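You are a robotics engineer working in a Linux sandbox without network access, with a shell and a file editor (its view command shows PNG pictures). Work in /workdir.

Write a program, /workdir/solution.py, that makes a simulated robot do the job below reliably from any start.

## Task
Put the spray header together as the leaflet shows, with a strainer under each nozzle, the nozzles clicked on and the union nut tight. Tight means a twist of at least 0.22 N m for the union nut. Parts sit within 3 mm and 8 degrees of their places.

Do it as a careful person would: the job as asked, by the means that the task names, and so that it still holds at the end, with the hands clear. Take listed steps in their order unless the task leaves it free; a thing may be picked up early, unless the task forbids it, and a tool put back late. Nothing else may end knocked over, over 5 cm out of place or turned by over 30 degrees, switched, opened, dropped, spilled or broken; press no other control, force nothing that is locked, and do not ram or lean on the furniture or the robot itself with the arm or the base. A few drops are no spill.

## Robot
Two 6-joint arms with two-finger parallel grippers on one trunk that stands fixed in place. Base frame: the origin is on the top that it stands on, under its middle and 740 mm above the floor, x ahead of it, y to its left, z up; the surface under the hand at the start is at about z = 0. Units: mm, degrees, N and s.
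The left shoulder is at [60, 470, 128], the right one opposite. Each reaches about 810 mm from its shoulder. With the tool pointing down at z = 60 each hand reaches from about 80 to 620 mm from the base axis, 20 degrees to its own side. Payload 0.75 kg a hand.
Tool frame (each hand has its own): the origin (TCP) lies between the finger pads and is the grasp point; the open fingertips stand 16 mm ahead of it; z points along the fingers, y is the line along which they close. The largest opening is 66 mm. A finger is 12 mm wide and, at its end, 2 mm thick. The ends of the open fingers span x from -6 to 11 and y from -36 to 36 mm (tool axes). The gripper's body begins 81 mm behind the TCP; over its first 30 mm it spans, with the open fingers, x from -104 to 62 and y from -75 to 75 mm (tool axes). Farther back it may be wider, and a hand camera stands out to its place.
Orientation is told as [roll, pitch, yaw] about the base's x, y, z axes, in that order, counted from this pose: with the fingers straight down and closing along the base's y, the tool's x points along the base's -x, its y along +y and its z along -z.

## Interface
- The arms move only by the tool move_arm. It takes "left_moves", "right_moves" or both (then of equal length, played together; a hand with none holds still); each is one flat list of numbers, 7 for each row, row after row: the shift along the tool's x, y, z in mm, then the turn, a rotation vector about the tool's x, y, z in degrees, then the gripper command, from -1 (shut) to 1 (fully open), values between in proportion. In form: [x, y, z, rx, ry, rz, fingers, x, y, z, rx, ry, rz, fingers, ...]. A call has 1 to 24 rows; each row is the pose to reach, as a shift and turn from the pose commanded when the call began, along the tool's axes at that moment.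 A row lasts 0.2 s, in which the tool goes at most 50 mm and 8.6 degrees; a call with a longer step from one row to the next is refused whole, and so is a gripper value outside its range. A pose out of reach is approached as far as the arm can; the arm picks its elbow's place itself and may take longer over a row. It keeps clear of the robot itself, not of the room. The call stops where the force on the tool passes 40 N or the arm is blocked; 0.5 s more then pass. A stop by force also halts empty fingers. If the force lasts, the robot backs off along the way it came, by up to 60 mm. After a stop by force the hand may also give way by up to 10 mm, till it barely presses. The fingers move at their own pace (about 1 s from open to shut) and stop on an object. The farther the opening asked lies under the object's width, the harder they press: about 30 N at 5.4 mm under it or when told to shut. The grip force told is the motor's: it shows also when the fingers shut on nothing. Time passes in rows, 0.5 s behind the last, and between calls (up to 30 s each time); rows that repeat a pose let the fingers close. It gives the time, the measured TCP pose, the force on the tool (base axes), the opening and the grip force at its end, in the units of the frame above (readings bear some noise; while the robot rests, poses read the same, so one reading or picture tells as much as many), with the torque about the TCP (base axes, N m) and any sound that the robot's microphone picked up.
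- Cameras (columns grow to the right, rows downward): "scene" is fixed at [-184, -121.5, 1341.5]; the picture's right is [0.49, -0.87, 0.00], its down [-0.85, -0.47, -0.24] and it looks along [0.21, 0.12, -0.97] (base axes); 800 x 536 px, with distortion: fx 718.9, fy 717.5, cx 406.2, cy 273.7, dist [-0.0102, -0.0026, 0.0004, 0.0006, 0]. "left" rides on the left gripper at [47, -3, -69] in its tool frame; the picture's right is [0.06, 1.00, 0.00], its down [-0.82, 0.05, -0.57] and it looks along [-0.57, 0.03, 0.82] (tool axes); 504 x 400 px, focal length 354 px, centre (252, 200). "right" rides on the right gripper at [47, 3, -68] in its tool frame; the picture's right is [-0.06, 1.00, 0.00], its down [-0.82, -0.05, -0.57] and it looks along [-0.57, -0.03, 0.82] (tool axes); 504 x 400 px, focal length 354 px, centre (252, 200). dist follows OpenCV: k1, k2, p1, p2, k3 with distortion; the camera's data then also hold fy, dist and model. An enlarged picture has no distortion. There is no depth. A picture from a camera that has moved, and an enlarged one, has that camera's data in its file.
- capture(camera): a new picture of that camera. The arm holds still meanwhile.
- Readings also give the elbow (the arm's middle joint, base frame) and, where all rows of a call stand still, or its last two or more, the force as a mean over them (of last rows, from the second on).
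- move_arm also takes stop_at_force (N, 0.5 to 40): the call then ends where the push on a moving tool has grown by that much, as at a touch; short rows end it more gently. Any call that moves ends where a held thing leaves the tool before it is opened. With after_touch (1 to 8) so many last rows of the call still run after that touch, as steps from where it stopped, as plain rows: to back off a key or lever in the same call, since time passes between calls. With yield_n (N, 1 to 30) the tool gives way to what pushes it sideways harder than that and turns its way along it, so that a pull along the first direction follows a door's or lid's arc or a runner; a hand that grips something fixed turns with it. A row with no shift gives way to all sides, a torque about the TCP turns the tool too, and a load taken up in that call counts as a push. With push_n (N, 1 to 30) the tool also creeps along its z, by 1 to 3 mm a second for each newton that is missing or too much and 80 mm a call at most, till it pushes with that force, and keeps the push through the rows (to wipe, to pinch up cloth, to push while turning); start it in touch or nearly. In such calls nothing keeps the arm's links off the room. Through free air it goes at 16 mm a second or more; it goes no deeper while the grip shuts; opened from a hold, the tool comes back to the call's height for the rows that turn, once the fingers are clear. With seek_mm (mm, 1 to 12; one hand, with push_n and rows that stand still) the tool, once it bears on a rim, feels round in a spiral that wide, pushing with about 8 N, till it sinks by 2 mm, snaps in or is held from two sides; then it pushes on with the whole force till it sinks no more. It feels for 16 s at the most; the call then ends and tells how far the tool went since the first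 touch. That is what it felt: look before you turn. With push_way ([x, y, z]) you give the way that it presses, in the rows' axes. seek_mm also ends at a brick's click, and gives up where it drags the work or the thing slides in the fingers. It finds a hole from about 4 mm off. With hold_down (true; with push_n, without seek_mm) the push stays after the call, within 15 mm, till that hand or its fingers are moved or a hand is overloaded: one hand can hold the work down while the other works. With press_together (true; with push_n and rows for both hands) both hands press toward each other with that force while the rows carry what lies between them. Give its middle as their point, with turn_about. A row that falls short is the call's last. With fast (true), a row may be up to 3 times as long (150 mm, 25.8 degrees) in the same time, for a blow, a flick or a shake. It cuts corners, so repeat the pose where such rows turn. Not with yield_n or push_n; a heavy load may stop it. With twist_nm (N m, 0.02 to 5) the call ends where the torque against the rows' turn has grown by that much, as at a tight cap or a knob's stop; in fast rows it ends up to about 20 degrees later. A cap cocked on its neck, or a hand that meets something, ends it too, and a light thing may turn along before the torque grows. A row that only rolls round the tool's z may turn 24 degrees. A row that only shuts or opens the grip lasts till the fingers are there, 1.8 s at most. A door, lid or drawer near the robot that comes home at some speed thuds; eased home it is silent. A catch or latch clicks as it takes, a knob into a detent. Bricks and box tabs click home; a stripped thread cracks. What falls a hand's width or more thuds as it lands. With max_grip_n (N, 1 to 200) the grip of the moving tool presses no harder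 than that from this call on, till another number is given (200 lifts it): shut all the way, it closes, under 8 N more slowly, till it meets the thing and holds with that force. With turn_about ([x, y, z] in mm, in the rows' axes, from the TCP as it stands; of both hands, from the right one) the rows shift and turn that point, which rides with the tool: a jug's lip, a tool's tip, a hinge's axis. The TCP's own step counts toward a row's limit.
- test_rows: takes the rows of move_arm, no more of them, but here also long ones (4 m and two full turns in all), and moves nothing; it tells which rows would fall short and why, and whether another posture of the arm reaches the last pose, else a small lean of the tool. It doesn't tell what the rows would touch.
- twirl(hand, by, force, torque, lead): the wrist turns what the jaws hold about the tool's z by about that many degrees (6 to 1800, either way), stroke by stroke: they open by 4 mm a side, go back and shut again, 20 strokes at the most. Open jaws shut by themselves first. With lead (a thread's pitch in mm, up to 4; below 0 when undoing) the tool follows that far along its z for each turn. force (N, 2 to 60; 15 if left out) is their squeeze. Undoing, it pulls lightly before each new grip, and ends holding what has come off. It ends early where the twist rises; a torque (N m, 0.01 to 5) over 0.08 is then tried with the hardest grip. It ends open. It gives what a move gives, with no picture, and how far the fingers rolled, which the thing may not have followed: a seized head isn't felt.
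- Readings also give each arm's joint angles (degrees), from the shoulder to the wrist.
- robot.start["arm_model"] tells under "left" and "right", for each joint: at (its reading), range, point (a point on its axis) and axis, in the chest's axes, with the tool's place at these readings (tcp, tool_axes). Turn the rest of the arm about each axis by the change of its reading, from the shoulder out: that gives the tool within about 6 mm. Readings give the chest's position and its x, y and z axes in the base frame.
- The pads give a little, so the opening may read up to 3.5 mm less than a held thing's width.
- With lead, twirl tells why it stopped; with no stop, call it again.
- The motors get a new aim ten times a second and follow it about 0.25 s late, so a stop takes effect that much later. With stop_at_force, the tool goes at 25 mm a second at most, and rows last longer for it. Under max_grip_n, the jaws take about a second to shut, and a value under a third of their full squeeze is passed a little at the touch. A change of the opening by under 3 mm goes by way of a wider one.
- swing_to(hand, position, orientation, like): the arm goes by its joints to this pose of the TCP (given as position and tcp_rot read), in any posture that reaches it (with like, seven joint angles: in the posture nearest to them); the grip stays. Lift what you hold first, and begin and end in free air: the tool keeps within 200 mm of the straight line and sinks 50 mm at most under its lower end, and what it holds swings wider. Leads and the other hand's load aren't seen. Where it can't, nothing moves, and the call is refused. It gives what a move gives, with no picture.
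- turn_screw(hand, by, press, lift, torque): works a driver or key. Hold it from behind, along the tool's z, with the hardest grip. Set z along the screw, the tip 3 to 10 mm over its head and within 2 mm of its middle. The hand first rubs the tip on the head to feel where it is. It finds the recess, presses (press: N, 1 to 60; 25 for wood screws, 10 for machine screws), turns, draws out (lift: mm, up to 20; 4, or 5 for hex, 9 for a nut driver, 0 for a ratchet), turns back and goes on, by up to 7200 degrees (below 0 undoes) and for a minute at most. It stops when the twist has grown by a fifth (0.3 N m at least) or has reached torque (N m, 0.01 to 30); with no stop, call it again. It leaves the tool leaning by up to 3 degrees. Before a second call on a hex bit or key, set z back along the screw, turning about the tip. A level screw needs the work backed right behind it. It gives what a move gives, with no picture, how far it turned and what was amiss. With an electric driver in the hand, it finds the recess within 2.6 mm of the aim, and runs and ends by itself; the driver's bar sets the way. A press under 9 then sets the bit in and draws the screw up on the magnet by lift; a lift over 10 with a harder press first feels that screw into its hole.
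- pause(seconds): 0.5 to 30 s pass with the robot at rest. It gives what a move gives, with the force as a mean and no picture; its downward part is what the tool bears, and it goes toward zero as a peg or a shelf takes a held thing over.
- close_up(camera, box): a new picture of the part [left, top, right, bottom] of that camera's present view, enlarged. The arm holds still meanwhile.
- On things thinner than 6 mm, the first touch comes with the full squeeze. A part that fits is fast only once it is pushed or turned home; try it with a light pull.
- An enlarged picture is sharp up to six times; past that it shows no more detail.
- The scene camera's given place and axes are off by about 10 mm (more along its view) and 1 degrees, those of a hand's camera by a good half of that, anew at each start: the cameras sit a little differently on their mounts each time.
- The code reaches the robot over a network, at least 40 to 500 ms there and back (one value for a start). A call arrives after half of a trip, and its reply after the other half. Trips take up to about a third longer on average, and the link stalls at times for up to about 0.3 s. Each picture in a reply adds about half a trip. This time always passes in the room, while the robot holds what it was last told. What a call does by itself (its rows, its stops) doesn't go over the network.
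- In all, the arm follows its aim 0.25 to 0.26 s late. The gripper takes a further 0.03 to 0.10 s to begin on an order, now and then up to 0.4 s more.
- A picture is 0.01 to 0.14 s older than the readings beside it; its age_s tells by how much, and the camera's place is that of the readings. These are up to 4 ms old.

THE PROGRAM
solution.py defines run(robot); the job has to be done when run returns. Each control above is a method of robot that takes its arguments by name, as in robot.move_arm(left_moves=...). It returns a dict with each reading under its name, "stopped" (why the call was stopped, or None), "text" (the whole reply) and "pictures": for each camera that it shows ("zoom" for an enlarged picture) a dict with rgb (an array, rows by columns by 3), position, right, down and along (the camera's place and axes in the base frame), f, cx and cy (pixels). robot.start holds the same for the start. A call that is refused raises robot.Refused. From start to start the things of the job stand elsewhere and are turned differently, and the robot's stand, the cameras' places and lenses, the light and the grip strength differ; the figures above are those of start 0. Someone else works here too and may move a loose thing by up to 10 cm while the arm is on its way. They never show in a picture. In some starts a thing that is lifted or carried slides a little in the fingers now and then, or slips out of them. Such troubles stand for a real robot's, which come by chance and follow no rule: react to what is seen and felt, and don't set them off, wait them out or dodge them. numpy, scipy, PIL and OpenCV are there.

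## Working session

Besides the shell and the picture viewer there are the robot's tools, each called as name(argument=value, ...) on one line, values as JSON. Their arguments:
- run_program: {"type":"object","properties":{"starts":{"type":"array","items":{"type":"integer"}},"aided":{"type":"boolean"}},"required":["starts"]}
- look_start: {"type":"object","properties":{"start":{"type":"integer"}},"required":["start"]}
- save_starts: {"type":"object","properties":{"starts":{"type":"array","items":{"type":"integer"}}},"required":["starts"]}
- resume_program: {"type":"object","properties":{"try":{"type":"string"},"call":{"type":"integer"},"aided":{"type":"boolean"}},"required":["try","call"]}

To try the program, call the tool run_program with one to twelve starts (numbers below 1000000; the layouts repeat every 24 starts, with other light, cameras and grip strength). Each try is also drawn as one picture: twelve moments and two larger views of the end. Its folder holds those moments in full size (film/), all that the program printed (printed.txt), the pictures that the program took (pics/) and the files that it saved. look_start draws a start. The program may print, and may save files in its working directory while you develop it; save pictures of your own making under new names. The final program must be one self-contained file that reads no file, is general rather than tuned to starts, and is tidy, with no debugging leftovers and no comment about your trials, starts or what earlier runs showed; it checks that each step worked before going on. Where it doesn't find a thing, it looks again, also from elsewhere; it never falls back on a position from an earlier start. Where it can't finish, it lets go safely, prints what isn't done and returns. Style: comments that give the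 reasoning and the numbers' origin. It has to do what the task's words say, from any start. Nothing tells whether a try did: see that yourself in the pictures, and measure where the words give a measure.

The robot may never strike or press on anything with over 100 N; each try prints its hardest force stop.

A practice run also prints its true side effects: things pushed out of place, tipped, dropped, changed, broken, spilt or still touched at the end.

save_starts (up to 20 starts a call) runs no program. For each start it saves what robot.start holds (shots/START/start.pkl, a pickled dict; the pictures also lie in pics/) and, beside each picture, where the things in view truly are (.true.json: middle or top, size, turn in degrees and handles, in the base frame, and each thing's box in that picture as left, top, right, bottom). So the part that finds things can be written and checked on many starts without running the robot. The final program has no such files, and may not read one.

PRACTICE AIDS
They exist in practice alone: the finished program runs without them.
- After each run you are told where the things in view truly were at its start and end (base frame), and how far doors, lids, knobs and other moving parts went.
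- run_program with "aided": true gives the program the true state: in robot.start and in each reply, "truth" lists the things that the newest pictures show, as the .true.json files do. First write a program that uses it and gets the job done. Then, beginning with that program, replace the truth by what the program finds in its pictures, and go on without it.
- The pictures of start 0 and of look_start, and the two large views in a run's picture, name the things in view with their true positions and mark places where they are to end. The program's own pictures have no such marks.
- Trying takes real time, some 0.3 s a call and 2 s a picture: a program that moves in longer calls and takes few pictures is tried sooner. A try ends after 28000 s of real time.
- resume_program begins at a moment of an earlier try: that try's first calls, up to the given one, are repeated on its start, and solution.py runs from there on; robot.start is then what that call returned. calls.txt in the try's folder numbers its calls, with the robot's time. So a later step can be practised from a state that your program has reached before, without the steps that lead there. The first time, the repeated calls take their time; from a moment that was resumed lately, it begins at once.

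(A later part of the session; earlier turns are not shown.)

View /workdir/runs/051_start712790/film.png

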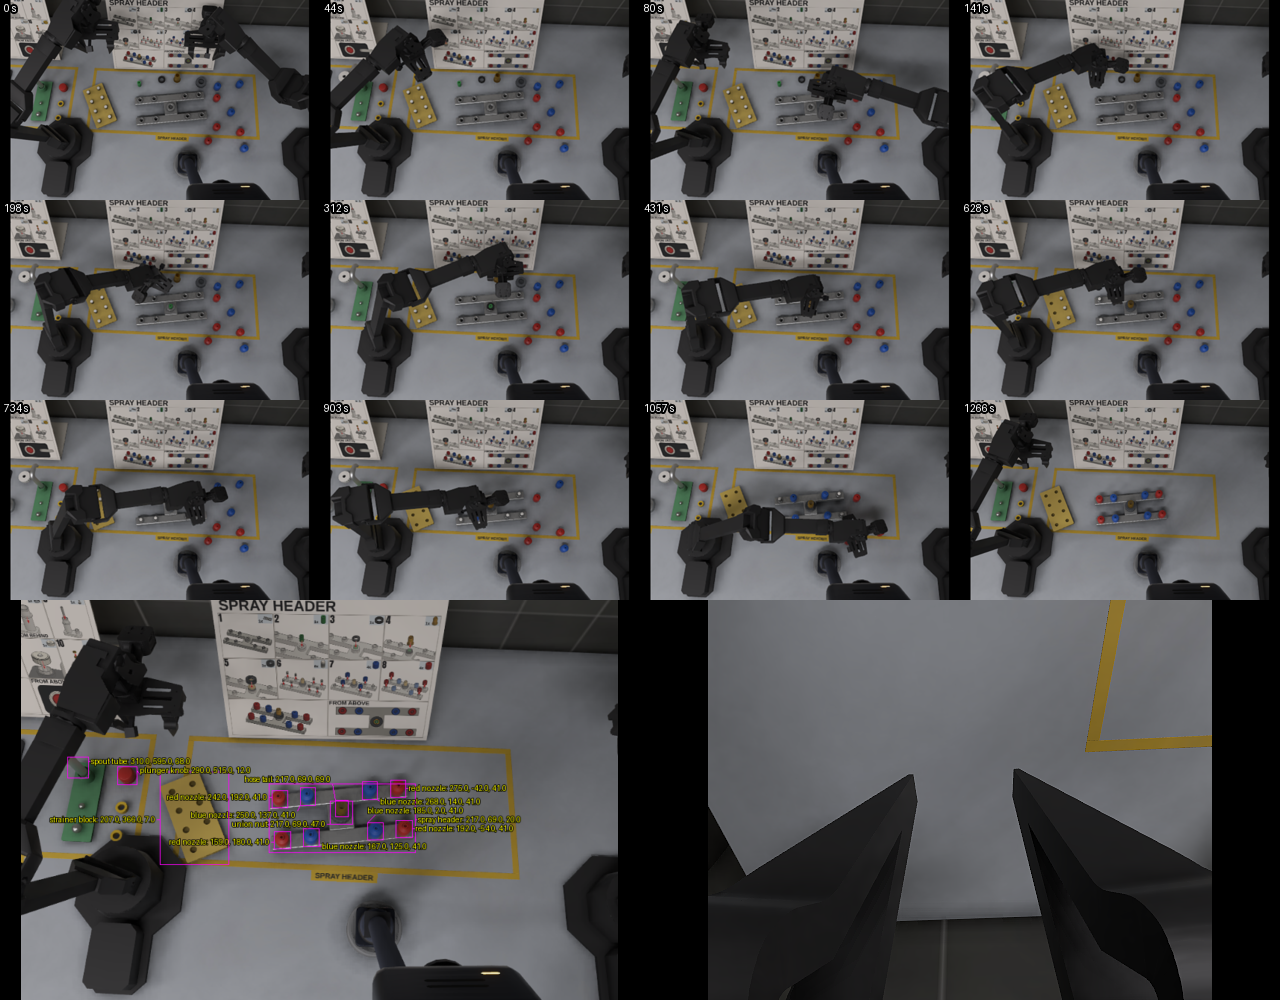

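```bash
cd /workdir; cat src/a_base.py
```

```text
"""Puts the spray header together as its leaflet shows.

The leaflet's order: flow restrictor, washer, hose tail and union nut (screwed tight) on the inlet; a strainer in
each of the eight ports; blue nozzles on the inner ports, red ones on the outer.

The parts fit within a millimetre or two, while the arms are off their readings by some millimetres and degrees. So:
1. Each arm looks at the header from all round. Its ports serve as a gauge for the joints' and cameras' errors.
2. The loose parts are found by matching their outlines to the edges in the hands' pictures.
3. Each part is looked at again before it is gripped, and so are its place and its seat in the fingers before it
   is lowered. It is felt home, let go and looked at once more. One that no arm can take all the way is handed on
   by way of the table, and one that has fallen over is stood up first.
4. After any trouble, and at the end, the hands are emptied and the header and the table are looked over anew.

Units are mm, degrees and N, in the base frame; the table is at z = 0.
"""

from itertools import product
from operator import itemgetter

import cv2
import numpy as np
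from scipy.optimize import least_squares, lsq_linear
from scipy.spatial.transform import Rotation

UP = np.array([0.0, 0.0, 1.0])
DOWN = np.diag([-1.0, 1.0, -1.0])       # the tool's axes at roll = pitch = yaw = 0
JOINTS = [0, 1, 3, 4, 5, 6]             # the third of the seven readings is no real joint
TIP = np.array([3.5, -0.5, 16.0])       # middle between the fingers' ends, in tool axes
FIRST, SECOND = itemgetter(0), itemgetter(1)


class Trouble(Exception):
    """A step did not go as it should."""


def unit(v):
    return v / np.linalg.norm(v, axis=-1, keepdims=True)


def flat(v):
    """The level part of a vector."""
    return np.array([v[0], v[1], 0.0])


def at(p, z):
    return np.array([p[0], p[1], z], float)


def span(a, b):
    """Distance on the table."""
    return float(np.hypot(a[0] - b[0], a[1] - b[1]))


def lifted(pose, height):
    return pose + np.r_[0, 0, height, 0, 0, 0]


def heading(angle):
    return np.array([np.cos(np.radians(angle)), np.sin(np.radians(angle)), 0.0])


def turn(v):
    """Rotation matrix of a rotation vector in degrees."""
    return cv2.Rodrigues(np.radians(np.asarray(v, float)))[0]


def rotvec(R):
    return Rotation.from_matrix(R).as_rotvec(degrees=True)


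def axes(angles):
    """The tool's axes at [roll, pitch, yaw]; roll and pitch ride with the yaw."""
    return Rotation.from_euler("xyz", angles, degrees=True).as_matrix() @ DOWN


def picture_axes(picture):
    return Rotation.from_matrix(np.c_[picture["right"], picture["down"], picture["along"]]).as_matrix()


class Arm:
    """One arm. A pose is six numbers: the true place of TIP, then roll, pitch and yaw."""

    def __init__(self, robot, hand):
        start = robot.start
        model = start["arm_model"][hand]
        chest = np.array(start["chest position"])
        self.robot, self.hand = robot, hand
        self.side = 1 if hand == "left" else -1
        self.zero = np.array(model["at"])[JOINTS]
        self.limits = np.array(model["range"])[JOINTS]
        self.pivots = np.array(model["point"])[JOINTS] + chest
        self.spindles = unit(np.array(model["axis"])[JOINTS])
        self.skews = np.array([np.cross(np.eye(3), a) for a in self.spindles])
        self.tcp = np.array(model["tcp"]) + chest
        self.tool = Rotation.from_matrix(np.array(model["tool_axes"]).T).as_matrix()
        self.shoulder = self.pivots[1]
        self.errors = np.zeros(24)      # see ERROR_SPREAD
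        self.opening = 66.0
        self.grip = None                # how it holds a part, if it holds one
        self.snapped = False            # whether a snap has been heard since this was cleared
        self.berth = 10.0               # mm that it keeps off the limit round its base: rows from afar are that rough
        self.q = self.zero
        self.take(start)
        self.pull = np.zeros(6)
        picture = start["pictures"][hand]
        p, R = self.chain(self.q)[:2]
        self.mount = R.T @ (picture["position"] - p), R.T @ picture_axes(picture)

    # Kinematics

    def chain(self, q):
        """TCP, tool axes and each joint's line for joint angles q (one set or many)."""
        a = np.radians(q - self.zero)[..., None, None]
        steps = np.eye(3) + np.sin(a) * self.skews + (1 - np.cos(a)) * (self.skews @ self.skews)
        R, t, lines = np.eye(3), np.zeros(3), []
        for i, pivot in enumerate(self.pivots):
            point = R @ pivot + t
            lines.append((point, R @ self.spindles[i]))
            R = R @ steps[..., i, :, :]
            t = point - R @ pivot
        return R @ self.tcp + t, R @ self.tool, lines

    def real(self, q, errors=None):
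        """The angles that the links truly stand at when the motors read q."""
        e = self.errors if errors is None else errors
        return q + e[:6] + e[6:12] * np.sin(np.radians(q)) + e[12:18] * np.cos(np.radians(q))

    def frame(self, q, true=True):
        """Place, axes and Jacobian (per degree): of the true TIP, or of the TCP as it is read."""
        p, R, lines = self.chain(self.real(q) if true else q)
        if true:
            p = p + R @ TIP
        points, spindles = np.array(lines).transpose(1, 0, 2)
        return p, R, np.vstack([np.radians(np.cross(spindles, p - points)).T, spindles.T])

    def solve(self, p, R, q, true=True):
        """Joint readings for a pose, by Newton's method from q; None out of reach."""
        for _ in range(30):
            p1, R1, J = self.frame(q, true)
            step = np.linalg.solve(J, np.r_[p - p1, rotvec(R @ R1.T)])
            q = q + step * min(1, 20 / max(abs(step).max(), 1e-9))
            if abs(step).max() < 0.01:
                return q
        return None

    def camera(self, q, errors=None):
        """True place and axes of the hand's camera."""
        e = self.errors if errors is None else errors
        p, R, _ = self.chain(self.real(q, e))
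        return p + R @ (self.mount[0] + e[18:21]), R @ self.mount[1] @ turn(e[21:24])

    def bearing(self, p):
        return np.degrees(np.arctan2(p[1] - self.shoulder[1], p[0] - self.shoulder[0]))

    def stretch(self, pose):
        """Distance from shoulder to wrist in a pose; upper arm and forearm add up to 606 mm."""
        return np.linalg.norm(pose[:3] - axes(pose[3:]) @ (TIP + [0, 0, 200]) - self.shoulder)

    def posture(self, pose):
        """Joint readings for a pose, with the elbow up; None out of reach."""
        base = -self.side * self.bearing(pose)
        return self.solve(pose[:3], axes(pose[3:]), np.array([base, 0, 90, 0, 90, base + self.side * pose[5]]))

    def reaches(self, pose, limit=594):
        """Whether a pose lies within the arm's length and 3 degrees inside its joints' ranges."""
        q = self.posture(pose) if self.stretch(pose) <= limit else None
        return q is not None and (q > self.limits[:, 0] + 3).all() and (q < self.limits[:, 1] - 3).all()

    def clears(self, poses):
        """Whether the robot's own check lets the hand through these poses close to its base, with some berth."""
        track = [self.posture(pose - np.r_[self.berth * heading(self.bearing(pose)), 0, 0, 0]) for pose in poses]
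        if any(q is None for q in track):
            return False
        commands = np.vstack([np.linspace(self.q + self.pull, track[0], 8, endpoint=False), track])
        return "short" not in self.robot.test_rows(**self.rows(commands))["text"]

    def pose(self):
        """The present pose. The yaw is counted through the wrist's roll, so it does not wrap."""
        p, R, _ = self.frame(self.q)
        angles = Rotation.from_matrix(R @ DOWN).as_euler("xyz", degrees=True)
        angles[2] += 360 * np.round((self.side * (self.q[5] - self.q[0]) - angles[2]) / 360)
        return np.r_[p, angles]

    def miss(self, pose):
        return np.linalg.norm(self.pose()[:3] - pose[:3])

    def take(self, reply):
        """Keeps a reply's readings. The TCP is read more finely than the joints, so they come from it."""
        read = {key[len(self.hand) + 1:]: value for key, value in reply.items() if key.startswith(self.hand)}
        rough = np.array(read["joint angles"])[JOINTS]
        fine = self.solve(np.array(read["position"]), axes(read["tcp_rot"]), rough, true=False)
        self.q = rough if fine is None else fine
        self.width, self.reply = read["gripper_width"], reply
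        self.snapped |= "snap" in reply.get("text", "")
        self.push, self.twist = read["wrist_force"][2], read["moment"][2]       # upward, and about the upright

    def holds(self):
        """Whether the part that was gripped is still between the fingers."""
        return self.grip is not None and self.width > self.grip.kind.width - 5

    # Motion

    def play(self, q):
        """Degrees by which each joint trails its command while it moves (friction over stiffness).

        The shoulder's share grows with the weight it bears, that is with the reach.
        """
        reach = span(self.chain(q)[0], self.shoulder)
        return np.array([0.13, 0.15 + 0.0013 * reach, 0.1 + 0.0008 * reach, 0.1, 0.35, 0.24])

    def lead(self, track):
        """Commands that take the joints along a track: each is kept ahead by its play."""
        pull, last = self.pull, self.q
        commands = [last + pull]
        for q in track:
            # A joint that has hardly anywhere to go is not pulled through all its play: it would jump.
            room = 4 * abs(q - last)
            pull = pull + np.clip(np.sign(q - last) * self.play(q) - pull, -room, room)
            last = q
            (p0, R0, _), (p1, R1, _) = self.chain(commands[-1]), self.chain(q + pull)
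            if np.linalg.norm(p1 - p0) > 49 or np.linalg.norm(rotvec(R0.T @ R1)) > 8.4:     # a row's limits
                commands.append((commands[-1] + q + pull) / 2)
            commands.append(q + pull)
        return np.array(commands)

    def rows(self, commands):
        """The arguments of a move from the first of these joint commands through the others."""
        p, R, _ = self.chain(commands)
        rows = np.c_[(p[1:] - p[0]) @ R[0], rotvec(R[0].T @ R[1:]), np.full(len(p) - 1, self.opening / 33 - 1)]
        return {self.hand + "_moves": rows.ravel().tolist()}

    def order(self, **arguments):
        """One call of move_arm; gives the reason if it was stopped."""
        try:
            self.take(self.robot.move_arm(**arguments))
        except self.robot.Refused as refusal:
            raise Trouble(f"a move of the {self.hand} hand was refused: {refusal}") from refusal
        if self.reply["stopped"]:
            self.pull = np.zeros(6)     # a stop sets the command to where the arm is
        return self.reply["stopped"]

    def drive(self, track, opening=None, **options):
        """Follows a list of joint angles, with the jaws told to this opening."""
        if opening is not None:
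            self.opening = opening
        commands = self.lead(track)
        for i in range(0, len(commands) - 1, 21):       # 21 rows stay under half a turn
            before, batch = self.q, commands[i:i + 22]
            if stopped := self.order(**self.rows(batch), **options):
                raise Trouble(f"the {self.hand} hand was stopped: {stopped}")
            play, pull = self.play(self.q), batch[-1] - self.q
            # A joint that has followed its pull stands near the edge of its play. Each stop scatters by half a
            # millimetre, so the sum is only drawn part of the way toward that.
            followed = (self.q - before) * np.sign(pull) > 0.1
            limit = play * (1 + 0.3 * followed)
            self.pull = np.clip(pull + 0.4 * followed * (np.sign(pull) * play - pull), -limit, limit)
            if "robot's body" in self.reply["text"]:
                # The base bulges, so that from here even straight up may be refused; outward is not.
                self.berth += 3
                self.send([[*(15 * heading(self.bearing(self.pose())) @ axes(self.pose()[3:])), 0, 0, 0]])
                raise Trouble(f"the {self.hand} hand came too close to the robot")
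            if self.grip and not self.holds():
                raise Trouble(f"the {self.grip.kind.name} is no longer in the {self.hand} hand")

    def track(self, poses, speed=36.0):
        """Joint angles along straight lines through the poses, `speed` mm a row, easing into the last."""
        here, q, track = self.pose(), self.q, []
        for k, pose in enumerate(poses):
            way = np.asarray(pose, float) - here
            if k < len(poses) - 1 and abs(way).max() < 1:
                continue
            count = max(1, int(np.ceil(max(np.linalg.norm(way[:3]) / speed, np.linalg.norm(way[3:]) / 7))))
            shares = list(np.arange(1, count + 1) / count)
            if k == len(poses) - 1 and np.linalg.norm(way[:3]) > 14 * count:
                shares[-1:] = [1 - 0.3 / count, 1, 1]
            for share in shares:
                step = here + share * way
                q = self.solve(step[:3], axes(step[3:]), q)
                if q is None or (q < self.limits[:, 0]).any() or (q > self.limits[:, 1]).any():
                    raise Trouble(f"the {self.hand} hand cannot reach {np.round(step)}")
                track.append(q)
            here = here + way
        return track

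    def move(self, *poses, speed=36.0, **options):
        self.drive(self.track(poses, speed), **options)

    def sink(self, pose):
        """One short step down to a pose, in which shoulder, elbow and wrist do not turn back.

        A joint that turns back has to cross its play, which costs a millimetre or two. So a joint that
        is ahead waits, and the others make up for it; the height and the tilt matter least.
        """
        p, R, J = self.frame(self.q)
        way = np.sign(np.linalg.solve(J, -np.r_[UP, 0, 0, 0])) * [0, 1, 1, 0, 1, 0]
        weights = np.array([1, 1, 0.3, 0.5, 0.5, 0.3])
        miss = np.r_[pose[:3] - p, rotvec(axes(pose[3:]) @ R.T)]
        step = lsq_linear(J * weights[:, None], miss * weights, (np.where(way > 0, 0, -99), np.where(way < 0, 0, 99))).x
        self.drive([self.q + step * share for share in (0.33, 0.66, 1)])

    def descend(self, pose):
        """Comes down to a pose in ever shorter steps, each of which mends what the last one missed."""
        for _ in range(14):
            height = self.pose()[2] - pose[2]
            if height < 1.2:
                break
            left = height - max(3.0, 0.4 * height)
            stage = lifted(pose, left if left > 1.5 else 0)
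            (self.move if height > 28 else self.sink)(stage)

    def settle(self, pose):
        """Comes down to a pose with open fingers, and mends a miss of over 2 mm to the side."""
        self.descend(pose)
        for _ in range(3):
            if span(self.pose(), pose) > 2:
                self.move(pose)

    def press(self, home, force, step, enough=-7):
        """Steps down toward a pose, till something pushes back this hard, a snap is heard or the hand is low enough.

        Says how high above that pose it then stands. The soft joints add some 2.5 N a mm.
        """
        free = self.push
        for _ in range(20):
            height = self.pose()[2] - home[2]
            if self.push - free > force or self.snapped or height < enough:
                break
            self.sink(lifted(home, height - step(height)))
        return self.pose()[2] - home[2]

    def touch(self, pose, start, enough):
        """Feels its way down to a pose at the table, from `start` mm over it; says how high over it that ended.

        Then it eases off, as fingertips that bear on the table would scrape over it when the jaws move.
        """
        self.settle(lifted(pose, start))
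        free, self.snapped = self.push, False
        height = self.press(pose, 7, lambda height: 2, enough)
        for _ in range(3):
            if self.push - free > 9:
                self.move(lifted(self.pose(), 1))
        return height

    def send(self, rows, **options):
        """Plays rows as they are, and gives the reason if they were stopped."""
        rows = [[*row, self.opening / 33 - 1] for row in rows]
        return self.order(**{self.hand + "_moves": np.ravel(rows).tolist()}, **options)

    def seek(self):
        """Feels round for the hole that the held part has just missed."""
        self.send([[0] * 6], push_n=5, seek_mm=3, push_way=(-axes(self.pose()[3:])[2]).tolist())

    def roll(self, angle, lead=0.0, **options):
        """Turns the wrist alone, going down by `lead` mm a turn; says whether a rising twist stopped it."""
        for part in np.diff(np.linspace(0, angle, int(abs(angle) // 151) + 2)):
            turns = np.linspace(0, part, int(abs(part) // 24) + 2)[1:]      # a row may roll 24 degrees
            stopped = self.send([[0, 0, lead * a / 360, 0, 0, a] for a in turns], **options)
            if stopped and "torque" not in stopped:
                raise Trouble(f"the {self.hand} hand was stopped: {stopped}")
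            if stopped:
                return True
        return False

    def jaws(self, opening, **options):
        self.drive([self.q], opening, **options)

    def look(self, box=None):
        """A picture from the hand's camera, or an enlarged part of it."""
        if box is None:
            picture = self.robot.capture(camera=self.hand)["pictures"][self.hand]
        else:
            picture = self.robot.close_up(camera=self.hand, box=box)["pictures"]["zoom"]
        view = View(self, picture)
        self.pull, self.q = self.pull + self.q - view.q, view.q      # the joints creep on after a move
        return view
```

```bash
cd /workdir; cat src/g_job.py src/h_run.py; cat dev/q1.py; cat mk.py
```

```text
# Doing it

TIGHT = 0.5     # N m: twice what is asked, as the wrist's own friction is part of the reading

# For the planner, the shut fingertips are a part whose place is the top of a nozzle, loose (63) or home (57).
FINGERTIPS = Kind("fingertips", None, Shape([(1, 0), (1, 1)]), None, None, 0, 63, 57)


class Job(Planner):
    """The leaflet's steps. Each checks its outcome, and raises Trouble if that is not as it should be."""

    def __init__(self, arms, header):
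        super().__init__(arms, header)
        self.begun = False      # whether anything may have happened to the header since the calibration
        self.draws = 0          # how often the tray has been drawn aside
        self.origin = None      # the last part picked up, as it was found, and the hand's pose there

    def clear_for(self, arm):
        withdraw(self.arms[arm is self.arms[0]])

    def pick(self, arm, grip, pose, part):
        """Looks at a part from close by and grips it where it is seen."""
        kind = part.kind
        self.clear_for(arm)
        self.failed.append((part.middle(), grip))       # till it is in the hand
        travel(arm, backed(pose, grip), opening=grip.opening)
        seen, sure = refind(arm.look(), part, 13)
        note("pick", kind.name, arm.hand, grip.slant, pose, sure, seen.foot - part.foot, type(grip).__name__, seen.angle - part.angle)
        if sure < 0.5 or seen.axis @ part.axis < 0:
            self.failed.append(self.failed[-1])     # it may be a phantom, so this counts twice
            raise Trouble(f"the {kind.name} is not at {np.round(part.foot[:2])}")
        pose = grip.pose(seen.foot, seen.axis, pose[5] + seen.angle - part.angle)
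        if part.tilt:       # so low down, the height is felt for
            height = arm.touch(pose, 16, -2)
            note("  felt", height, true(near=seen.foot))
            if height > 5:
                raise Trouble(f"something is in the way beside the {kind.name}")
        else:
            arm.settle(pose)
        arm.jaws(0, max_grip_n=200)
        note("  grip", arm.width, (arm.pose() - pose)[:5])
        if not kind.width - 4 < arm.width < grip.width + 2:        # the pads give, so it reads up to 3.5 mm less
            raise Trouble(f"the {kind.name} was not gripped")
        pose = arm.pose()
        centred = grip.foot * [0, 1, 0]     # the closing fingers draw it to their middle
        grip.foot = (seen.foot - pose[:3]) @ axes(pose[3:]) * [1, 0, 1] + centred
        arm.grip, self.origin = grip, (seen, pose)
        self.failed.pop()
        self.parts.remove(part)
        for other in self.parts:
            if part.in_tray() and other.in_tray():      # the light tray creeps a little with each strainer taken
                other.foot += flat(seen.foot - part.foot)

    def release(self, arm):
        """Opens the jaws, lifts the hand straight off the part and looks at it."""
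        grip, arm.grip, here = arm.grip, None, arm.pose()
        look = backed(here, grip)
        arm.jaws(grip.opening)
        arm.move(lifted(here, 0.7 * (look[2] - here[2])), look)
        return arm.look()

    def choose_spot(self, arm, k):
        """Looks at one free spot after another till one is bare: its clutter, the part there and the hand's pose.

        Failing that, it takes the one that shows least on it; with no free spot, the part's old place.
        """
        seen = []
        for part, pose in self.spots(arm, arm.grip, k):
            middle = at(part.middle(), 0)
            if all(span(middle, other.middle()) > 30 for _, other, _ in seen):
                look = self.peek(arm, middle, pose[5])
                if look is not None:
                    travel(arm, look)
                doubt = 0.5 if look is None else clutter(arm.look(), middle, footprint(arm.grip) + 14)
                seen.append((doubt, part, pose))
                note("put", middle, pose, seen[-1][0])
                if doubt == 0 or len(seen) == 10:
                    break
        return min(seen, key=FIRST, default=(0.5, *self.origin))

    def put(self, arm, k=None):
        """Sets the held part down on the table."""
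        grip = arm.grip
        doubt, part, pose = self.choose_spot(arm, k)
        if abs(grip.slant) < 30:
            grip.measure(arm.look())
        pose = grip.pose(part.foot, part.axis, pose[5])
        self.failed.append((part.middle(), grip))       # till it is down
        travel(arm, backed(pose, grip))
        height = arm.touch(pose, 20 if doubt else 5, -7)      # what showed there may be tape, or the tray
        if height > 6:
            raise Trouble(f"the {grip.kind.name} met something on its way down")
        self.failed.pop()
        part, sure = refind(self.release(arm), part, 13)
        note("  stands", height, sure, part.middle(), part.tilt, part.angle, true(near=part.foot))
        if sure < 0.42:
            raise Trouble(f"the {grip.kind.name} did not stay where it was put")
        self.parts.append(part)

    def take_aim(self, arm, k, attempt):
        """Looks at mouth k and at the held part; the pose that brings that home, or None if the mouth is not seen."""
        grip = arm.grip
        stance = self.stance_at(arm, grip, k, attempt)
        if stance is None:
            return None
        travel(arm, waiting(stance[0], grip, attempt))
        view = arm.look()
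        mouth, sure = self.sight(view, k, 8)
        note("fit", k, attempt, stance[0], sure, flat(mouth - mouths(self.header)[k]))
        if sure < (0.5 if self.level[k] else 0.65):      # an empty mouth has no colour to vouch for it
            return None
        grip.measure(view)
        return grip.pose(at(mouth, grip.kind.seat), UP, stance[0][5])

    def enter(self, arm, home, attempt):
        """Lowers the held part into its place; says whether it got there. If not, it is lifted off again."""
        kind = arm.grip.kind
        depth = kind.meets - kind.seat
        arm.move(lifted(home, depth + 22))
        arm.descend(lifted(home, depth + 4))
        note("  over", (arm.pose() - home)[:5], true(kind.name.split()[-1], home))
        # Heights may be 2 to 3 mm off. A nozzle is only slid on here: the port's rim stops it at 12, the bead at 6.
        nozzle = kind.shape is NOZZLE
        enough, entered = (9, 10) if nozzle else (-7, 2.5) if kind is TAIL else (1.5, min(depth - 4.5, 6))
        height = arm.press(home, 6, lambda h: 0.5 * h - 3 if 16 < h < depth - 4 else 3.5, enough)
        note("  seat", height, False, true(kind.name.split()[-1], home))
        if height > entered and (attempt > 1 or not nozzle):        # seeking might click a nozzle on askew
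            arm.seek()
            height = arm.pose()[2] - home[2] - 1.5 * (not nozzle)
            note("  sought", height, arm.reply["stopped"], true(kind.name.split()[-1], home))
        if height < entered or arm.snapped:
            return True
        arm.move(lifted(arm.pose(), depth + 20 - height))
        return False

    def fit(self, arm, k):
        """Brings the held part home on mouth k, lets go and sees that it stays there."""
        kind, unseen, arm.snapped = arm.grip.kind, 0, False
        for attempt in range(5):
            home = self.take_aim(arm, k, attempt)
            unseen += home is None
            if unseen > 1:
                raise Trouble(f"the place for the {kind.name} is not where it was")
            if home is not None and self.enter(arm, home, attempt):
                break
        else:
            raise Trouble(f"the {kind.name} does not go into its place")
        _, sure = self.sight(self.release(arm), k, 8, self.level[k] + 1)
        if arm.snapped:
            self.fast.add(k)
        note("  fitted", sure, true(kind.name.split()[-1], mouths(self.header)[k]))
        if sure < 0.5:
            raise Trouble(f"the {kind.name} was not seen in its place")
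        self.level[k] += 1

    def draw_tray(self, blocked):
        """Draws the tray 20 mm off the arm's base, by the nearest strainer that can be gripped."""
        for part in sorted(self.parts, key=lambda part: span(part.foot, blocked.foot)):
            if part.in_tray() and (takes := self.takes(part)):
                _, arm, grip, pose = takes[0]
                self.pick(arm, grip, pose, part)
                arm.move(arm.pose() + np.r_[20 * heading(arm.bearing(blocked.foot)), 0, 0, 0], speed=5)
                self.release(arm)
                break
        self.draws += 1
        self.survey()

    def bring(self, kind, k):
        """Takes one part a stage nearer to mouth k: onto it, or onto a spot from which that can be done."""
        # Mouths are served from the left, so the part nearest the left arm goes first. One that has fallen onto the
        # header is in the way, other fallen ones wait till there is more room, and one just set down goes on.
        parts = sorted((part for part in self.parts if part.kind is kind), key=lambda part: (
            not self.on_header(part.middle(), or_between=True), part.tilt, span(part.foot, self.arms[0].shoulder)))
        parts, self.relayed = self.parts[-1:] if self.relayed else parts, False
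        for part in parts:
            if part.in_tray() and self.draws < 2 and not self.takes(part):
                return self.draw_tray(part)
            if route := self.route(part, k):
                break
        else:
            raise Trouble(f"no {kind.name} was found{' within reach' if parts else ''}")
        (arm, grip, pose), direct = route
        self.pick(arm, grip, pose, part)
        if self.on_header(part.foot):
            arm.move(lifted(arm.pose(), 30), speed=10)
        if direct:
            self.fit(arm, k)
        else:
            self.put(arm, k)
            self.relayed = True

    def click(self, k):
        """Presses a nozzle home with the shut fingertips; if it will not snap, it is left to be taken off again.

        Pressed by its sides it would tip, as they lie so near its foot. It snaps at 8 to 15 N.
        """
        top = at(mouths(self.header)[k], FINGERTIPS.seat)
        arms = sorted(self.arms, key=lambda arm: span(arm.shoulder, top))
        ways = ((arm, grip, stance[0]) for grip in (Grip(FINGERTIPS, slant) for slant in SLANTS) for arm in arms
                if (stance := self.stance(arm, grip, Part(FINGERTIPS, top))))
        arm, grip, home = next(ways, [None] * 3)
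        if arm is None:
            raise Trouble("a nozzle is out of reach")
        self.clear_for(arm)
        arm.snapped = False
        for force in (20, 26, 30, 30):
            travel(arm, backed(home, grip), opening=30)
            foot, sure = self.sight(arm.look(), k, 8)
            note("click", k, arm.hand, grip.slant, home, sure, true("nozzle", foot))
            if sure < 0.4:
                raise Trouble("a nozzle is not where it was")
            home[:2] = foot[:2]
            arm.move(lifted(home, 32), opening=0)
            arm.descend(lifted(home, 10))
            arm.press(home, force, lambda height: 3)
            note("  pressed", (arm.pose() - home)[:3], arm.push, arm.snapped, true("nozzle", foot))
            arm.move(lifted(arm.pose(), 30))
            note("  clicked", true("nozzle", foot))
            if arm.snapped:
                return self.fast.add(k)
        self.level[k] -= 1
        self.parts.append(Part(STACKS[k][-1], foot))
        self.relayed = True

    def tighten(self):
        """Runs the nut down in long strokes with a light grip, then pulls it tight in small steps."""
        inlet = mouths(self.header)[8]
        arm = min(self.arms, key=lambda arm: span(arm.shoulder, inlet))
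        self.clear_for(arm)

        def around(z, yaw):
            """The wrist rolls about the TCP, so the nut's middle goes only a third of the way from there to TIP."""
            return np.r_[at(inlet, z) + 0.67 * flat(axes([0, 0, yaw]) @ TIP), 0, 0, yaw]

        posts, hand = self.posts(inlet), hand_points(60)
        runs = [[]]
        for yaw in arm.bearing(inlet) + np.arange(150, -151, -10):
            if self.room(around(43, yaw), hand, posts) > 4:
                runs[-1].append(yaw)
            else:
                runs.append([])
        yaws = max(runs, key=len)
        if len(yaws) < 5:
            raise Trouble("there is no room to turn the nut")
        for _ in range(2200 // int(yaws[0] - yaws[-1] - 25)):      # some three turns of 2 mm bring it home
            # Each stroke may drag the header a little, so the nut is sighted anew from above.
            travel(arm, around(ALOFT, yaws[0]), opening=60)
            inlet, sure = self.sight(arm.look(), 8, 10)
            note("nut", arm.hand, yaws[0], yaws[-1], sure, inlet, true("header"))
            if sure < 0.5:
                raise Trouble("the nut is not where it was")
            self.header[:2] = inlet[:2]
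            arm.settle(around(inlet[2] + NUT.grip, yaws[0]))
            arm.jaws(0, max_grip_n=15)
            if not -4 < arm.width - NUT.width < 3:
                raise Trouble("the nut was not gripped")
            snug = arm.roll(arm.pose()[5] - yaws[-1] - 25, 2, twist_nm=0.15)
            note("  stroke", yaws[0] - arm.pose()[5], arm.twist, arm.width, snug)
            tight = snug and self.pull_tight(arm, yaws[-1])
            arm.jaws(60, max_grip_n=200)
            arm.move(lifted(arm.pose(), 50), around(ALOFT, arm.pose()[5]))
            if tight:
                self.fast.add(8)
                return self.inspect()
        raise Trouble("the nut does not come tight")

    def pull_tight(self, arm, last_yaw):
        """Turns the gripped nut on in small steps; says whether it came tight before the wrist ran out of room.

        The header begins to turn on the table at about 0.6 N m, so a twist that stays high counts as well.
        """
        arm.jaws(0, max_grip_n=200)
        twists = [0, 0, 0]
        while arm.pose()[5] > last_yaw:
            arm.roll(3 if len(twists) == 3 or twists[-1] > 0.15 else 8)
            note("  pull", arm.twist)
            twists.append(arm.twist)
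            if twists[-1] > TIGHT or min(twists[-4:]) > 0.7 * TIGHT:
                return True
        return False

    def next_step(self):
        """The first step of the leaflet that is still open, as a function; None if there is none."""
        order = np.argsort(-mouths(self.header)[:, 1])
        for kind in KINDS:
            for k in order:
                stack, level = STACKS[k], self.level[k]
                if stack[level:level + 1] == [kind]:
                    return lambda: self.bring(kind, k)
                if stack[-1] is kind and level == len(stack) and k not in self.fast:
                    return self.tighten if kind is NUT else lambda: self.click(k)
        return None

    def free_hands(self):
        """Puts down what is held, opens the jaws and parks both arms."""
        for arm in self.arms:
            if arm.holds():
                self.put(arm)
            arm.grip = None
            if arm.opening == 0:
                arm.jaws(min(max(arm.width + 15, 30), 66), max_grip_n=200)
        for arm in sorted(self.arms, key=lambda arm: arm.pose()[2]):
            withdraw(arm)

    def undone(self):
        """What is still open, in words."""
        todo = [f"{len(self.missing(kind))} x {kind.name} not fitted" for kind in KINDS if self.missing(kind)]
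        loose = [stack[-1] for k, stack in enumerate(STACKS) if self.level[k] == len(stack) and k not in self.fast]
        return todo + [f"{kind.name} not {'tight' if kind is NUT else 'clicked on'}" for kind in loose]

    def take_stock(self):
        """With empty hands: what is on the header, and where the other parts are."""
        self.free_hands()
        if self.begun:
            self.inspect()
        self.begun = True
        if self.undone():
            self.survey()

    def work(self):
        """Works through the leaflet. It takes stock at the start, after any trouble and at the end.

        It gives up after twelve steps or troubles in a row that have brought it no further.
        """
        best, idle, unsure = 0, 0, True
        while idle < 12:
            try:
                if unsure or not self.undone():
                    self.take_stock()
                    if not self.undone():
                        return
                    unsure = False
                mark(self)
                self.next_step()()
            except (Trouble, ValueError) as trouble:        # the latter from a fit that has nothing to go by
                note("TROUBLE", trouble, [t for t in true() if t[2] > 10])
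                print(f"Taking stock, as {trouble}.")
                unsure = True
            progress = sum(self.level) + len(self.fast)
            best, idle = max(best, progress), 0 if progress > best else idle + 1

    def leave(self):
        """Empties and parks the hands, and tells how far the job has got."""
        for _ in range(4):
            try:
                self.free_hands()
                break
            except Trouble as trouble:
                print(f"The hands are not yet clear, as {trouble}.")
        print("Not done: " + "; ".join(self.undone()) + "." if self.undone() else "The spray header is assembled.")


def run(robot):
    """Does the whole job, and prints how far it got."""
    arms = [Arm(robot, hand) for hand in ("left", "right")]
    try:
        job = Job(arms, calibrate(arms))
    except Trouble as trouble:
        print(f"Not done: nothing has been fitted, as {trouble}.")
        return
    try:
        job.work()
    finally:
        job.leave()
def run(robot):
    r,b=begin(robot,Job)
    try:
        b.begun='STATE' in globals()
        b.work(); b.free_hands(); note('UNDONE',b.undone())
    except Exception: note(traceback.format_exc())
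    finally:
        r.save(); open('notes.txt','w').write(''.join(NOTES))
# usage: mk.py experiment.py [run call]...  -> builds solution.py for practice
import sys,glob,pickle,base64
from lg import LOG
s=''.join(open(f).read() for f in sorted(glob.glob('src/*.py')))+open('dev/dbg.py').read()+open(sys.argv[1]).read()
a=sys.argv[2:]
if len(a)==1: print(list(pickle.load(open(f'runs/{a[0]}/states.pkl','rb')))); sys.exit()
if a:
    D=[]
    for run,n in zip(a[::2],map(int,a[1::2])):
        o=[o for _,_,o in LOG(run) if o['n']<=n and 'left_position' in o][-1]
        D.append((o['time'],list(o['left_position'])+list(o['right_position']),base64.b64encode(pickle.load(open(f'runs/{run}/states.pkl','rb'))[n])))
    s+='\nSTATE=%r\n'%D
open('solution.py','w').write(s); compile(s,'solution.py','exec')
```

```bash
cd /workdir; for r in 051_start712790 051_start778623 051_start754693; do echo $r; awk '{c=substr($4,1,2); if($4=="move_arm")c="m"; else if($4=="capture")c="C"; else if($4=="close_up")c="Z"; else if($4=="test_rows")c="t"; if(NR%50==1) printf("\n%4d %7.1f ",$1,$2); printf("%s",c)}' runs/$r/calls.txt; echo; done; cat dev/pics.py; cat dev/dbg.py; cat tmp/t.py
```

```text
051_start712790

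   1     2.0 mmmCmCmCmCmCmCmCmCmCmCmCmCmmmCmCmCmCmCmCmCmCmCmCmC
  51    90.0 mmmCZZZZZZZZZmCZZmmCZZZZmCZZZZZmCmmCZmmCmmmmmmCZmm
 101   155.0 mmmmmmmmmmmCmmCmmmmmmmmmmmmmmmmmmmCmCZZZZZZZmCZZmC
 151   224.0 ZZZZZZZZmCZZZmmCZZZmCmCmmCZZZZZmCmmmmmmmmmmmmmmmmm
 201   290.2 mCZmmmmmmmmmmmmCmmCmmmmmmmmCZmmmmmmmmmmCmmCmmmmmmm
 251   368.1 mCZmmmmmmmmmmmmmmmmmCmmCmmmmmmmmmmmmmmCmmmmmmmmmmm
 301   443.6 mmmCmmmmmmmmmmmmmmmCmmmmmmmmmmmmmmmmmmCmCZZZZZZmCZ
 351   519.7 ZmCZttttttttmCmmmmmmmmmCZmmmmmmmmmmmCttttttttmCmmm
 401   567.2 mmmmmCZmmmmmmmmmmmCttttttttttmCmmmmmmmmCZmmmmmmmmm
 451   622.5 mmmCttttttttttttmCmmmmmmmmmCZmmmmmmmmmmmmmCttttttt
 501   666.2 tttmCmmmmmmmmCZmmmmmmmmmmmCttttttttttmCmmmmmmmCZmm
 551   723.5 mmmmmmmmmCttttttttttmCmmmmmmmmCZmmmmmmmmCmCmmmmmmm
 601   784.2 CZmmmmmmmmmCmmmCmmmmmmmCZmmmmmmmmmCmmmCmmmmmmmmmCm
 651   868.3 mmmmmmmmCZmmmmmmmmCmmCmmmmmmmmmmCmmmmmmmCZmmmmmmmm
 701   945.0 mmmmCZmmmmmmmmmmmCmmCmmmmmmmmmmmmmmCmmmmmmmmCZmmmm
 751  1019.3 mmmmmCmmCmmmmmmmmmmCmmmmmmmmCZmmmmmmmmmmmCmCmmmmmm
 801  1087.9 mmmmmCmmmmmmmCZmmmmmmmmmmmmmCmCmmmmmmmmmmmmmmCmmmm
 851  1159.1 mmCZmmmmmmmmmmmCmCmmmmmmmmmmmmmCmmmmmmmmmCZmmmmmmm
 901  1221.8 mmmmCmCmmmmmmmmmmmmmmmCmCZZZZZZmCZZmCZm
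051_start778623

   1     2.2 mmmCmCmCmCmCmCmCmCmCmCmCmCmmmCmCmCmCmCmCmCmCmCmCmC
  51    87.0 mmmCZZZZZZZmCZZmmCZZZZZZmCZZZmCmCmmCZZmmmCmmmmmmmC
 101   158.6 ZmmmmmmmmmmmmCmmCmmmmmmmmmmmmmmmmmmmCmCZZZZZZmCZZZ
 151   225.1 mCZZZZZZZZZZmCZZZZZmCZZZmmCZmCmCZmmmCmmmmmmCZmmmmm
 201   286.8 mmmmmCmmCmmmmmmmmmCZmmmmmmmmmmCmmCmmmmmmCZmmmmmmmm
 251   358.2 mmmmmmCmmCmmmmmmmmmmmmmCmmmmmmmmmmmmmmCmmmmmmmmmmm
 301   442.8 mmmCmmmmmmmmmmmmmmCmmmmmmmmmmmmmmmmCmCZZZZZZmCZZZt
 351   508.2 tttttttttttttttttttmCmmmmmmmmCZmmmmmmmmmmCtttttttt
 401   544.7 mCmmmmmmmmCZmmmmmmmmmmCttttttttttmCmmmmmmmCZmmmmmm
 451   595.5 mmCttttttttttmCmmmmmmmmCZmmmmmmmmmmmCttttttttttmCm
 501   636.3 mmmmmmmCZmmmmmmmmmmmCmCmmmmmmmmCZmmmmmmmmmCmCmmmmm
 551   702.4 mmmmCZmmmmmmmmCmCmmmmmmmmmCZmmmmmmmCmmCmmmmmmmmmCZ
 601   778.0 mmmmmmmmmmmmmCmmCmmmmmmmmmmmmmCmmmmmmmCZmmmmmmmmmm
 651   848.8 mmCmmmCmmmmmmmmmmmmmCmmmmmmCmmCZmmmmmmmmmmCmmCmmmm
 701   927.3 mmmmmmmtttttmmCmmmmmmmCZmmmmmmmmmmCmCmmmmmmmmmmmmm
 751   992.6 mCmmmmmmCZmmmmmmmmmmCmCmmmmmmmmmCmmmmmmmCZmmmmmmmm
 801  1056.2 mmCZmmmmmmmmmmmmCmCmmmmmmmmmmmmCmmmmmmCZmmmmmmmmmm
 851  1122.2 CmCmmmmmmmmmmmCmmmmmmmmCZmmmmmmmmmmmmmCmCmmmmmmmmm
 901  1182.0 mmmmmmCmCZZZZZZmCZZZm
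051_start754693

   1     2.4 mmmCmCmCmCmCmCmCmCmCmCmCmCmmmCmCmCmCmCmCmCmCmCmCmC
  51    91.0 mmmCZZZZZZZZZZZZmCZZZZZZZZmCmmmmmmmCZmmmmmmmmmmmmC
 101   144.7 mCmmmmmmmmCZmmmmmmmmmmmCmmCmmmmmmmmmCZmmmmmmmmmmCm
 151   214.2 mCmmmmmmmmCZmmmmmmmmmmmmmmmmCmmCmmmmmmmmmmmmmmmCmm
 201   290.2 mmmmmmmmmmmCmmmmmmmmmmmmmmCmmmmmmmmmmmmmmmCmmmmmmm
 251   378.2 mmmmmmmmCmCZZZZZZZZmCZttttttmCmmmmmmmCZmmmmmmmmmCt
 301   431.8 tttttttttttttttttttmCmmmmmmmmmCZmmmmmmmmmmmCtttttt
 351   469.2 ttttttttttttttttmCmmmmmmmmCZmmmmmmmmmmmCtttttttttt
 401   505.7 ttmCmmmmmmmCZmmmmmmmmmmCttttttttttmCmmmmmmmmCZmmmm
 451   562.4 mmmmmmmmCttttttttttmCmmmmmmmmmCZmmmmmmmmCttttttttt
 501   606.7 tmCmmmmmmmmmCZmmmmmmmmmCmCmmmmmmmmCZmmmmmmmmmmCmmm
 551   684.6 CmmmmmmmmCZmmmmmmmmmmmCmmmCmmmmmmmmmmmmCmmmmmmmmCZ
 601   771.0 mmmmmmmCmmCmmmmmmmmmmmmCmmmmmmmmCmmCZmmmmmmmmmmCmm
 651   853.6 CmmmmmmmmmmmCmmmmmmmmmCZmmmmmmmmmmmmCmmCmmmmmmmmmm
 701   934.2 CmmmmmmCZmmmmmmmmmCmCmmmmmmmmmmmmmCmmmmmmCZmmmmmmm
 751  1002.5 mmmmmCZmmmmmmmmmmmmCmCmmmmmmmmmmmmmmCmmmmmmmCZmmmm
 801  1067.8 mmmmmmmmCmCmmmmmmmmmmmmmCmmmmmmmmmCZmmmmmmmmmmmCmC
 851  1131.0 mmmmmmmmmmmmmmmCmCZZZZZZZZmCZm
import sys; sys.path[:0]=['/workdir']; from lg import LOG
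# pics.py run lo hi [cols] : the program's pictures between two calls
exec(open('/workdir/dev/off.py').read())
def pics(run,lo,hi):
    L=LOG(run); out=[]
    for nm,k,o in L[1:]:
        if lo<=o['n']<=hi and o['pictures']: out.append((f"{run[-3:]}:{o['n']}",cv2.imdecode(list(o['pictures'].values())[0]['rgb'],1)[:,:,::-1].copy()))
    return out
if __name__=='__main__':
    a=sys.argv[1:]; P=[]
    while a: P+=pics(a[0],int(a[1]),int(a[2])); a=a[3:]
    montage([p[1] for p in P],'tmp/m.png',min(len(P),4 if len(P)<13 else 6),1 if len(P)<13 else .66,[p[0] for p in P])

import time,pickle,base64,zlib,traceback
np.set_printoptions(precision=2,suppress=True,linewidth=200)
SPY=[]
NOTES=[]
def note(*a):
    s=' '.join(map(str,['[%d %.0f]'%(SPY[0].n,SPY[0].t) if SPY else '',*[round(float(x),2) if isinstance(x,(float,np.floating)) else x for x in a]]))
    NOTES.append(s+'\n'); open('notes.txt','a').write(s+'\n')
    if 'UNDONE' in s or 'Traceback' in s: print(s[:12],s[-160:])
def mark(b): SPY[0].mark(b)
def true(name=None,near=None):
    T=[t for t in SPY[0].truth or [] if name is None or name in t['name']]
    if near is not None: T=sorted(T,key=lambda t:span(t['centre'],near))[:1]
    return [(t['name'],t['centre'],t['tilt'],t['foot_top_z'],t['yaw']) for t in T]
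class Spy:
    def __init__(s,robot,state=None):
        s.r=robot; s.start=state['start'] if state else robot.start; [p.setdefault('rgb',np.zeros((2,2,3),np.uint8)) for p in s.start['pictures'].values()]; s.Refused=robot.Refused; s.log=[('start',{},s.slim(s.start))]; s.n=state['n'] if state else 0; s.truth=robot.start.get('truth'); s.t=0; SPY.append(s); s.arms=[]; s.bench=None; s.states={}
    def slim(s,o):
        d={a:b for a,b in o.items() if a not in('pictures',)}
        d['pictures']={c:{a:(b if a!='rgb' else cv2.imencode('.png',b)[1]) for a,b in p.items()} for c,p in o.get('pictures',{}).items()}
        if d['pictures']: d['cal']={a.hand:(a.errors.copy(),a.width) for a in getattr(s,'arms',[])}
        d['n']=s.__dict__.get('n',0)
        return d
    def __getattr__(s,name):
        if name=='arms': return []
        def f(**k):
            t0=time.time(); o=getattr(s.r,name)(**k); s.n+=1; t1=time.time(); d=s.slim(o); d['wall']=(t0,t1,time.process_time(),list(o.get('pictures',{})))
            if name=='move_arm': d['pictures']={}
            s.log.append((name,k,d)); s.truth=o.get('truth',s.truth); s.t=o.get('time',s.t)
            return o
        return f
    def mark(s,b):
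        st={k:v for k,v in s.start.items() if k not in('pictures','truth')}; st['pictures']={c:{a:x for a,x in p.items() if a!='rgb'} for c,p in s.start['pictures'].items()}
        s.states[s.n]=zlib.compress(pickle.dumps(dict(n=s.n,start=st,arms=[(a.errors,a.pull,a.opening,a.q) for a in s.arms],header=b.header,back=b.back,extra={k:v for k,v in b.__dict__.items() if k in('level','fast','relayed','begun','draws')},parts=[(KINDS.index(p.kind),{k:v for k,v in p.__dict__.items() if k!='kind'}) for p in b.parts])))
    def save(s):
        b=pickle.dumps(s.log)
        for i in range(0,len(b),30000000): open('log.pkl.%02d'%(i//30000000),'wb').write(b[i:i+30000000])
        pickle.dump(s.states,open('states.pkl','wb'))
def begin(robot,cls=None):
    cls=cls or Bench
    state=pickle.loads(zlib.decompress(base64.b64decode(min(STATE,key=lambda x:abs(x[0]-robot.start['time']))[2]))) if 'STATE' in globals() else None
    r=Spy(robot,state)
    if state:
        for p in r.start['pictures'].values(): p['rgb']=np.zeros((2,2,3),np.uint8)
    arms=r.arms=[Arm(r,h) for h in('left','right')]
    if state:
        o=robot.pause(seconds=0.5); r.n+=1
        for a,x in zip(arms,state['arms']): a.errors,a.pull,a.opening,a.q=x; a.take(o)
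        b=cls(arms,state['header']); b.back=state['back']; b.__dict__.update(state.get('extra',{}))
        for k,d in state['parts']: p=Part(KINDS[k],None); p.__dict__.update(d); b.parts.append(p)
    else:
        for a in arms: withdraw(a)
        b=cls(arms,calibrate(arms))
    return r,b
import sys; sys.path[:0]=['/workdir']; from lg import LOG
import numpy as np
np.set_printoptions(precision=1,suppress=True,linewidth=200)
run,lo,hi,hand=sys.argv[1],int(sys.argv[2]),int(sys.argv[3]),sys.argv[4]
for nm,k,o in LOG(run)[1:]:
    if lo<=o['n']<=hi:
        t=o.get('text','')
        print(o['n'],nm,len(k.get(hand+'_moves',[]))//7,o.get(hand+'_position'),o.get(hand+'_tcp_rot'),o.get(hand+'_wrist_force'),o.get(hand+'_gripper_width'),'|',' '.join(l for l in t.split('\n') if 'short' in l or 'body' in l or 'stop' in l)[:330])
```

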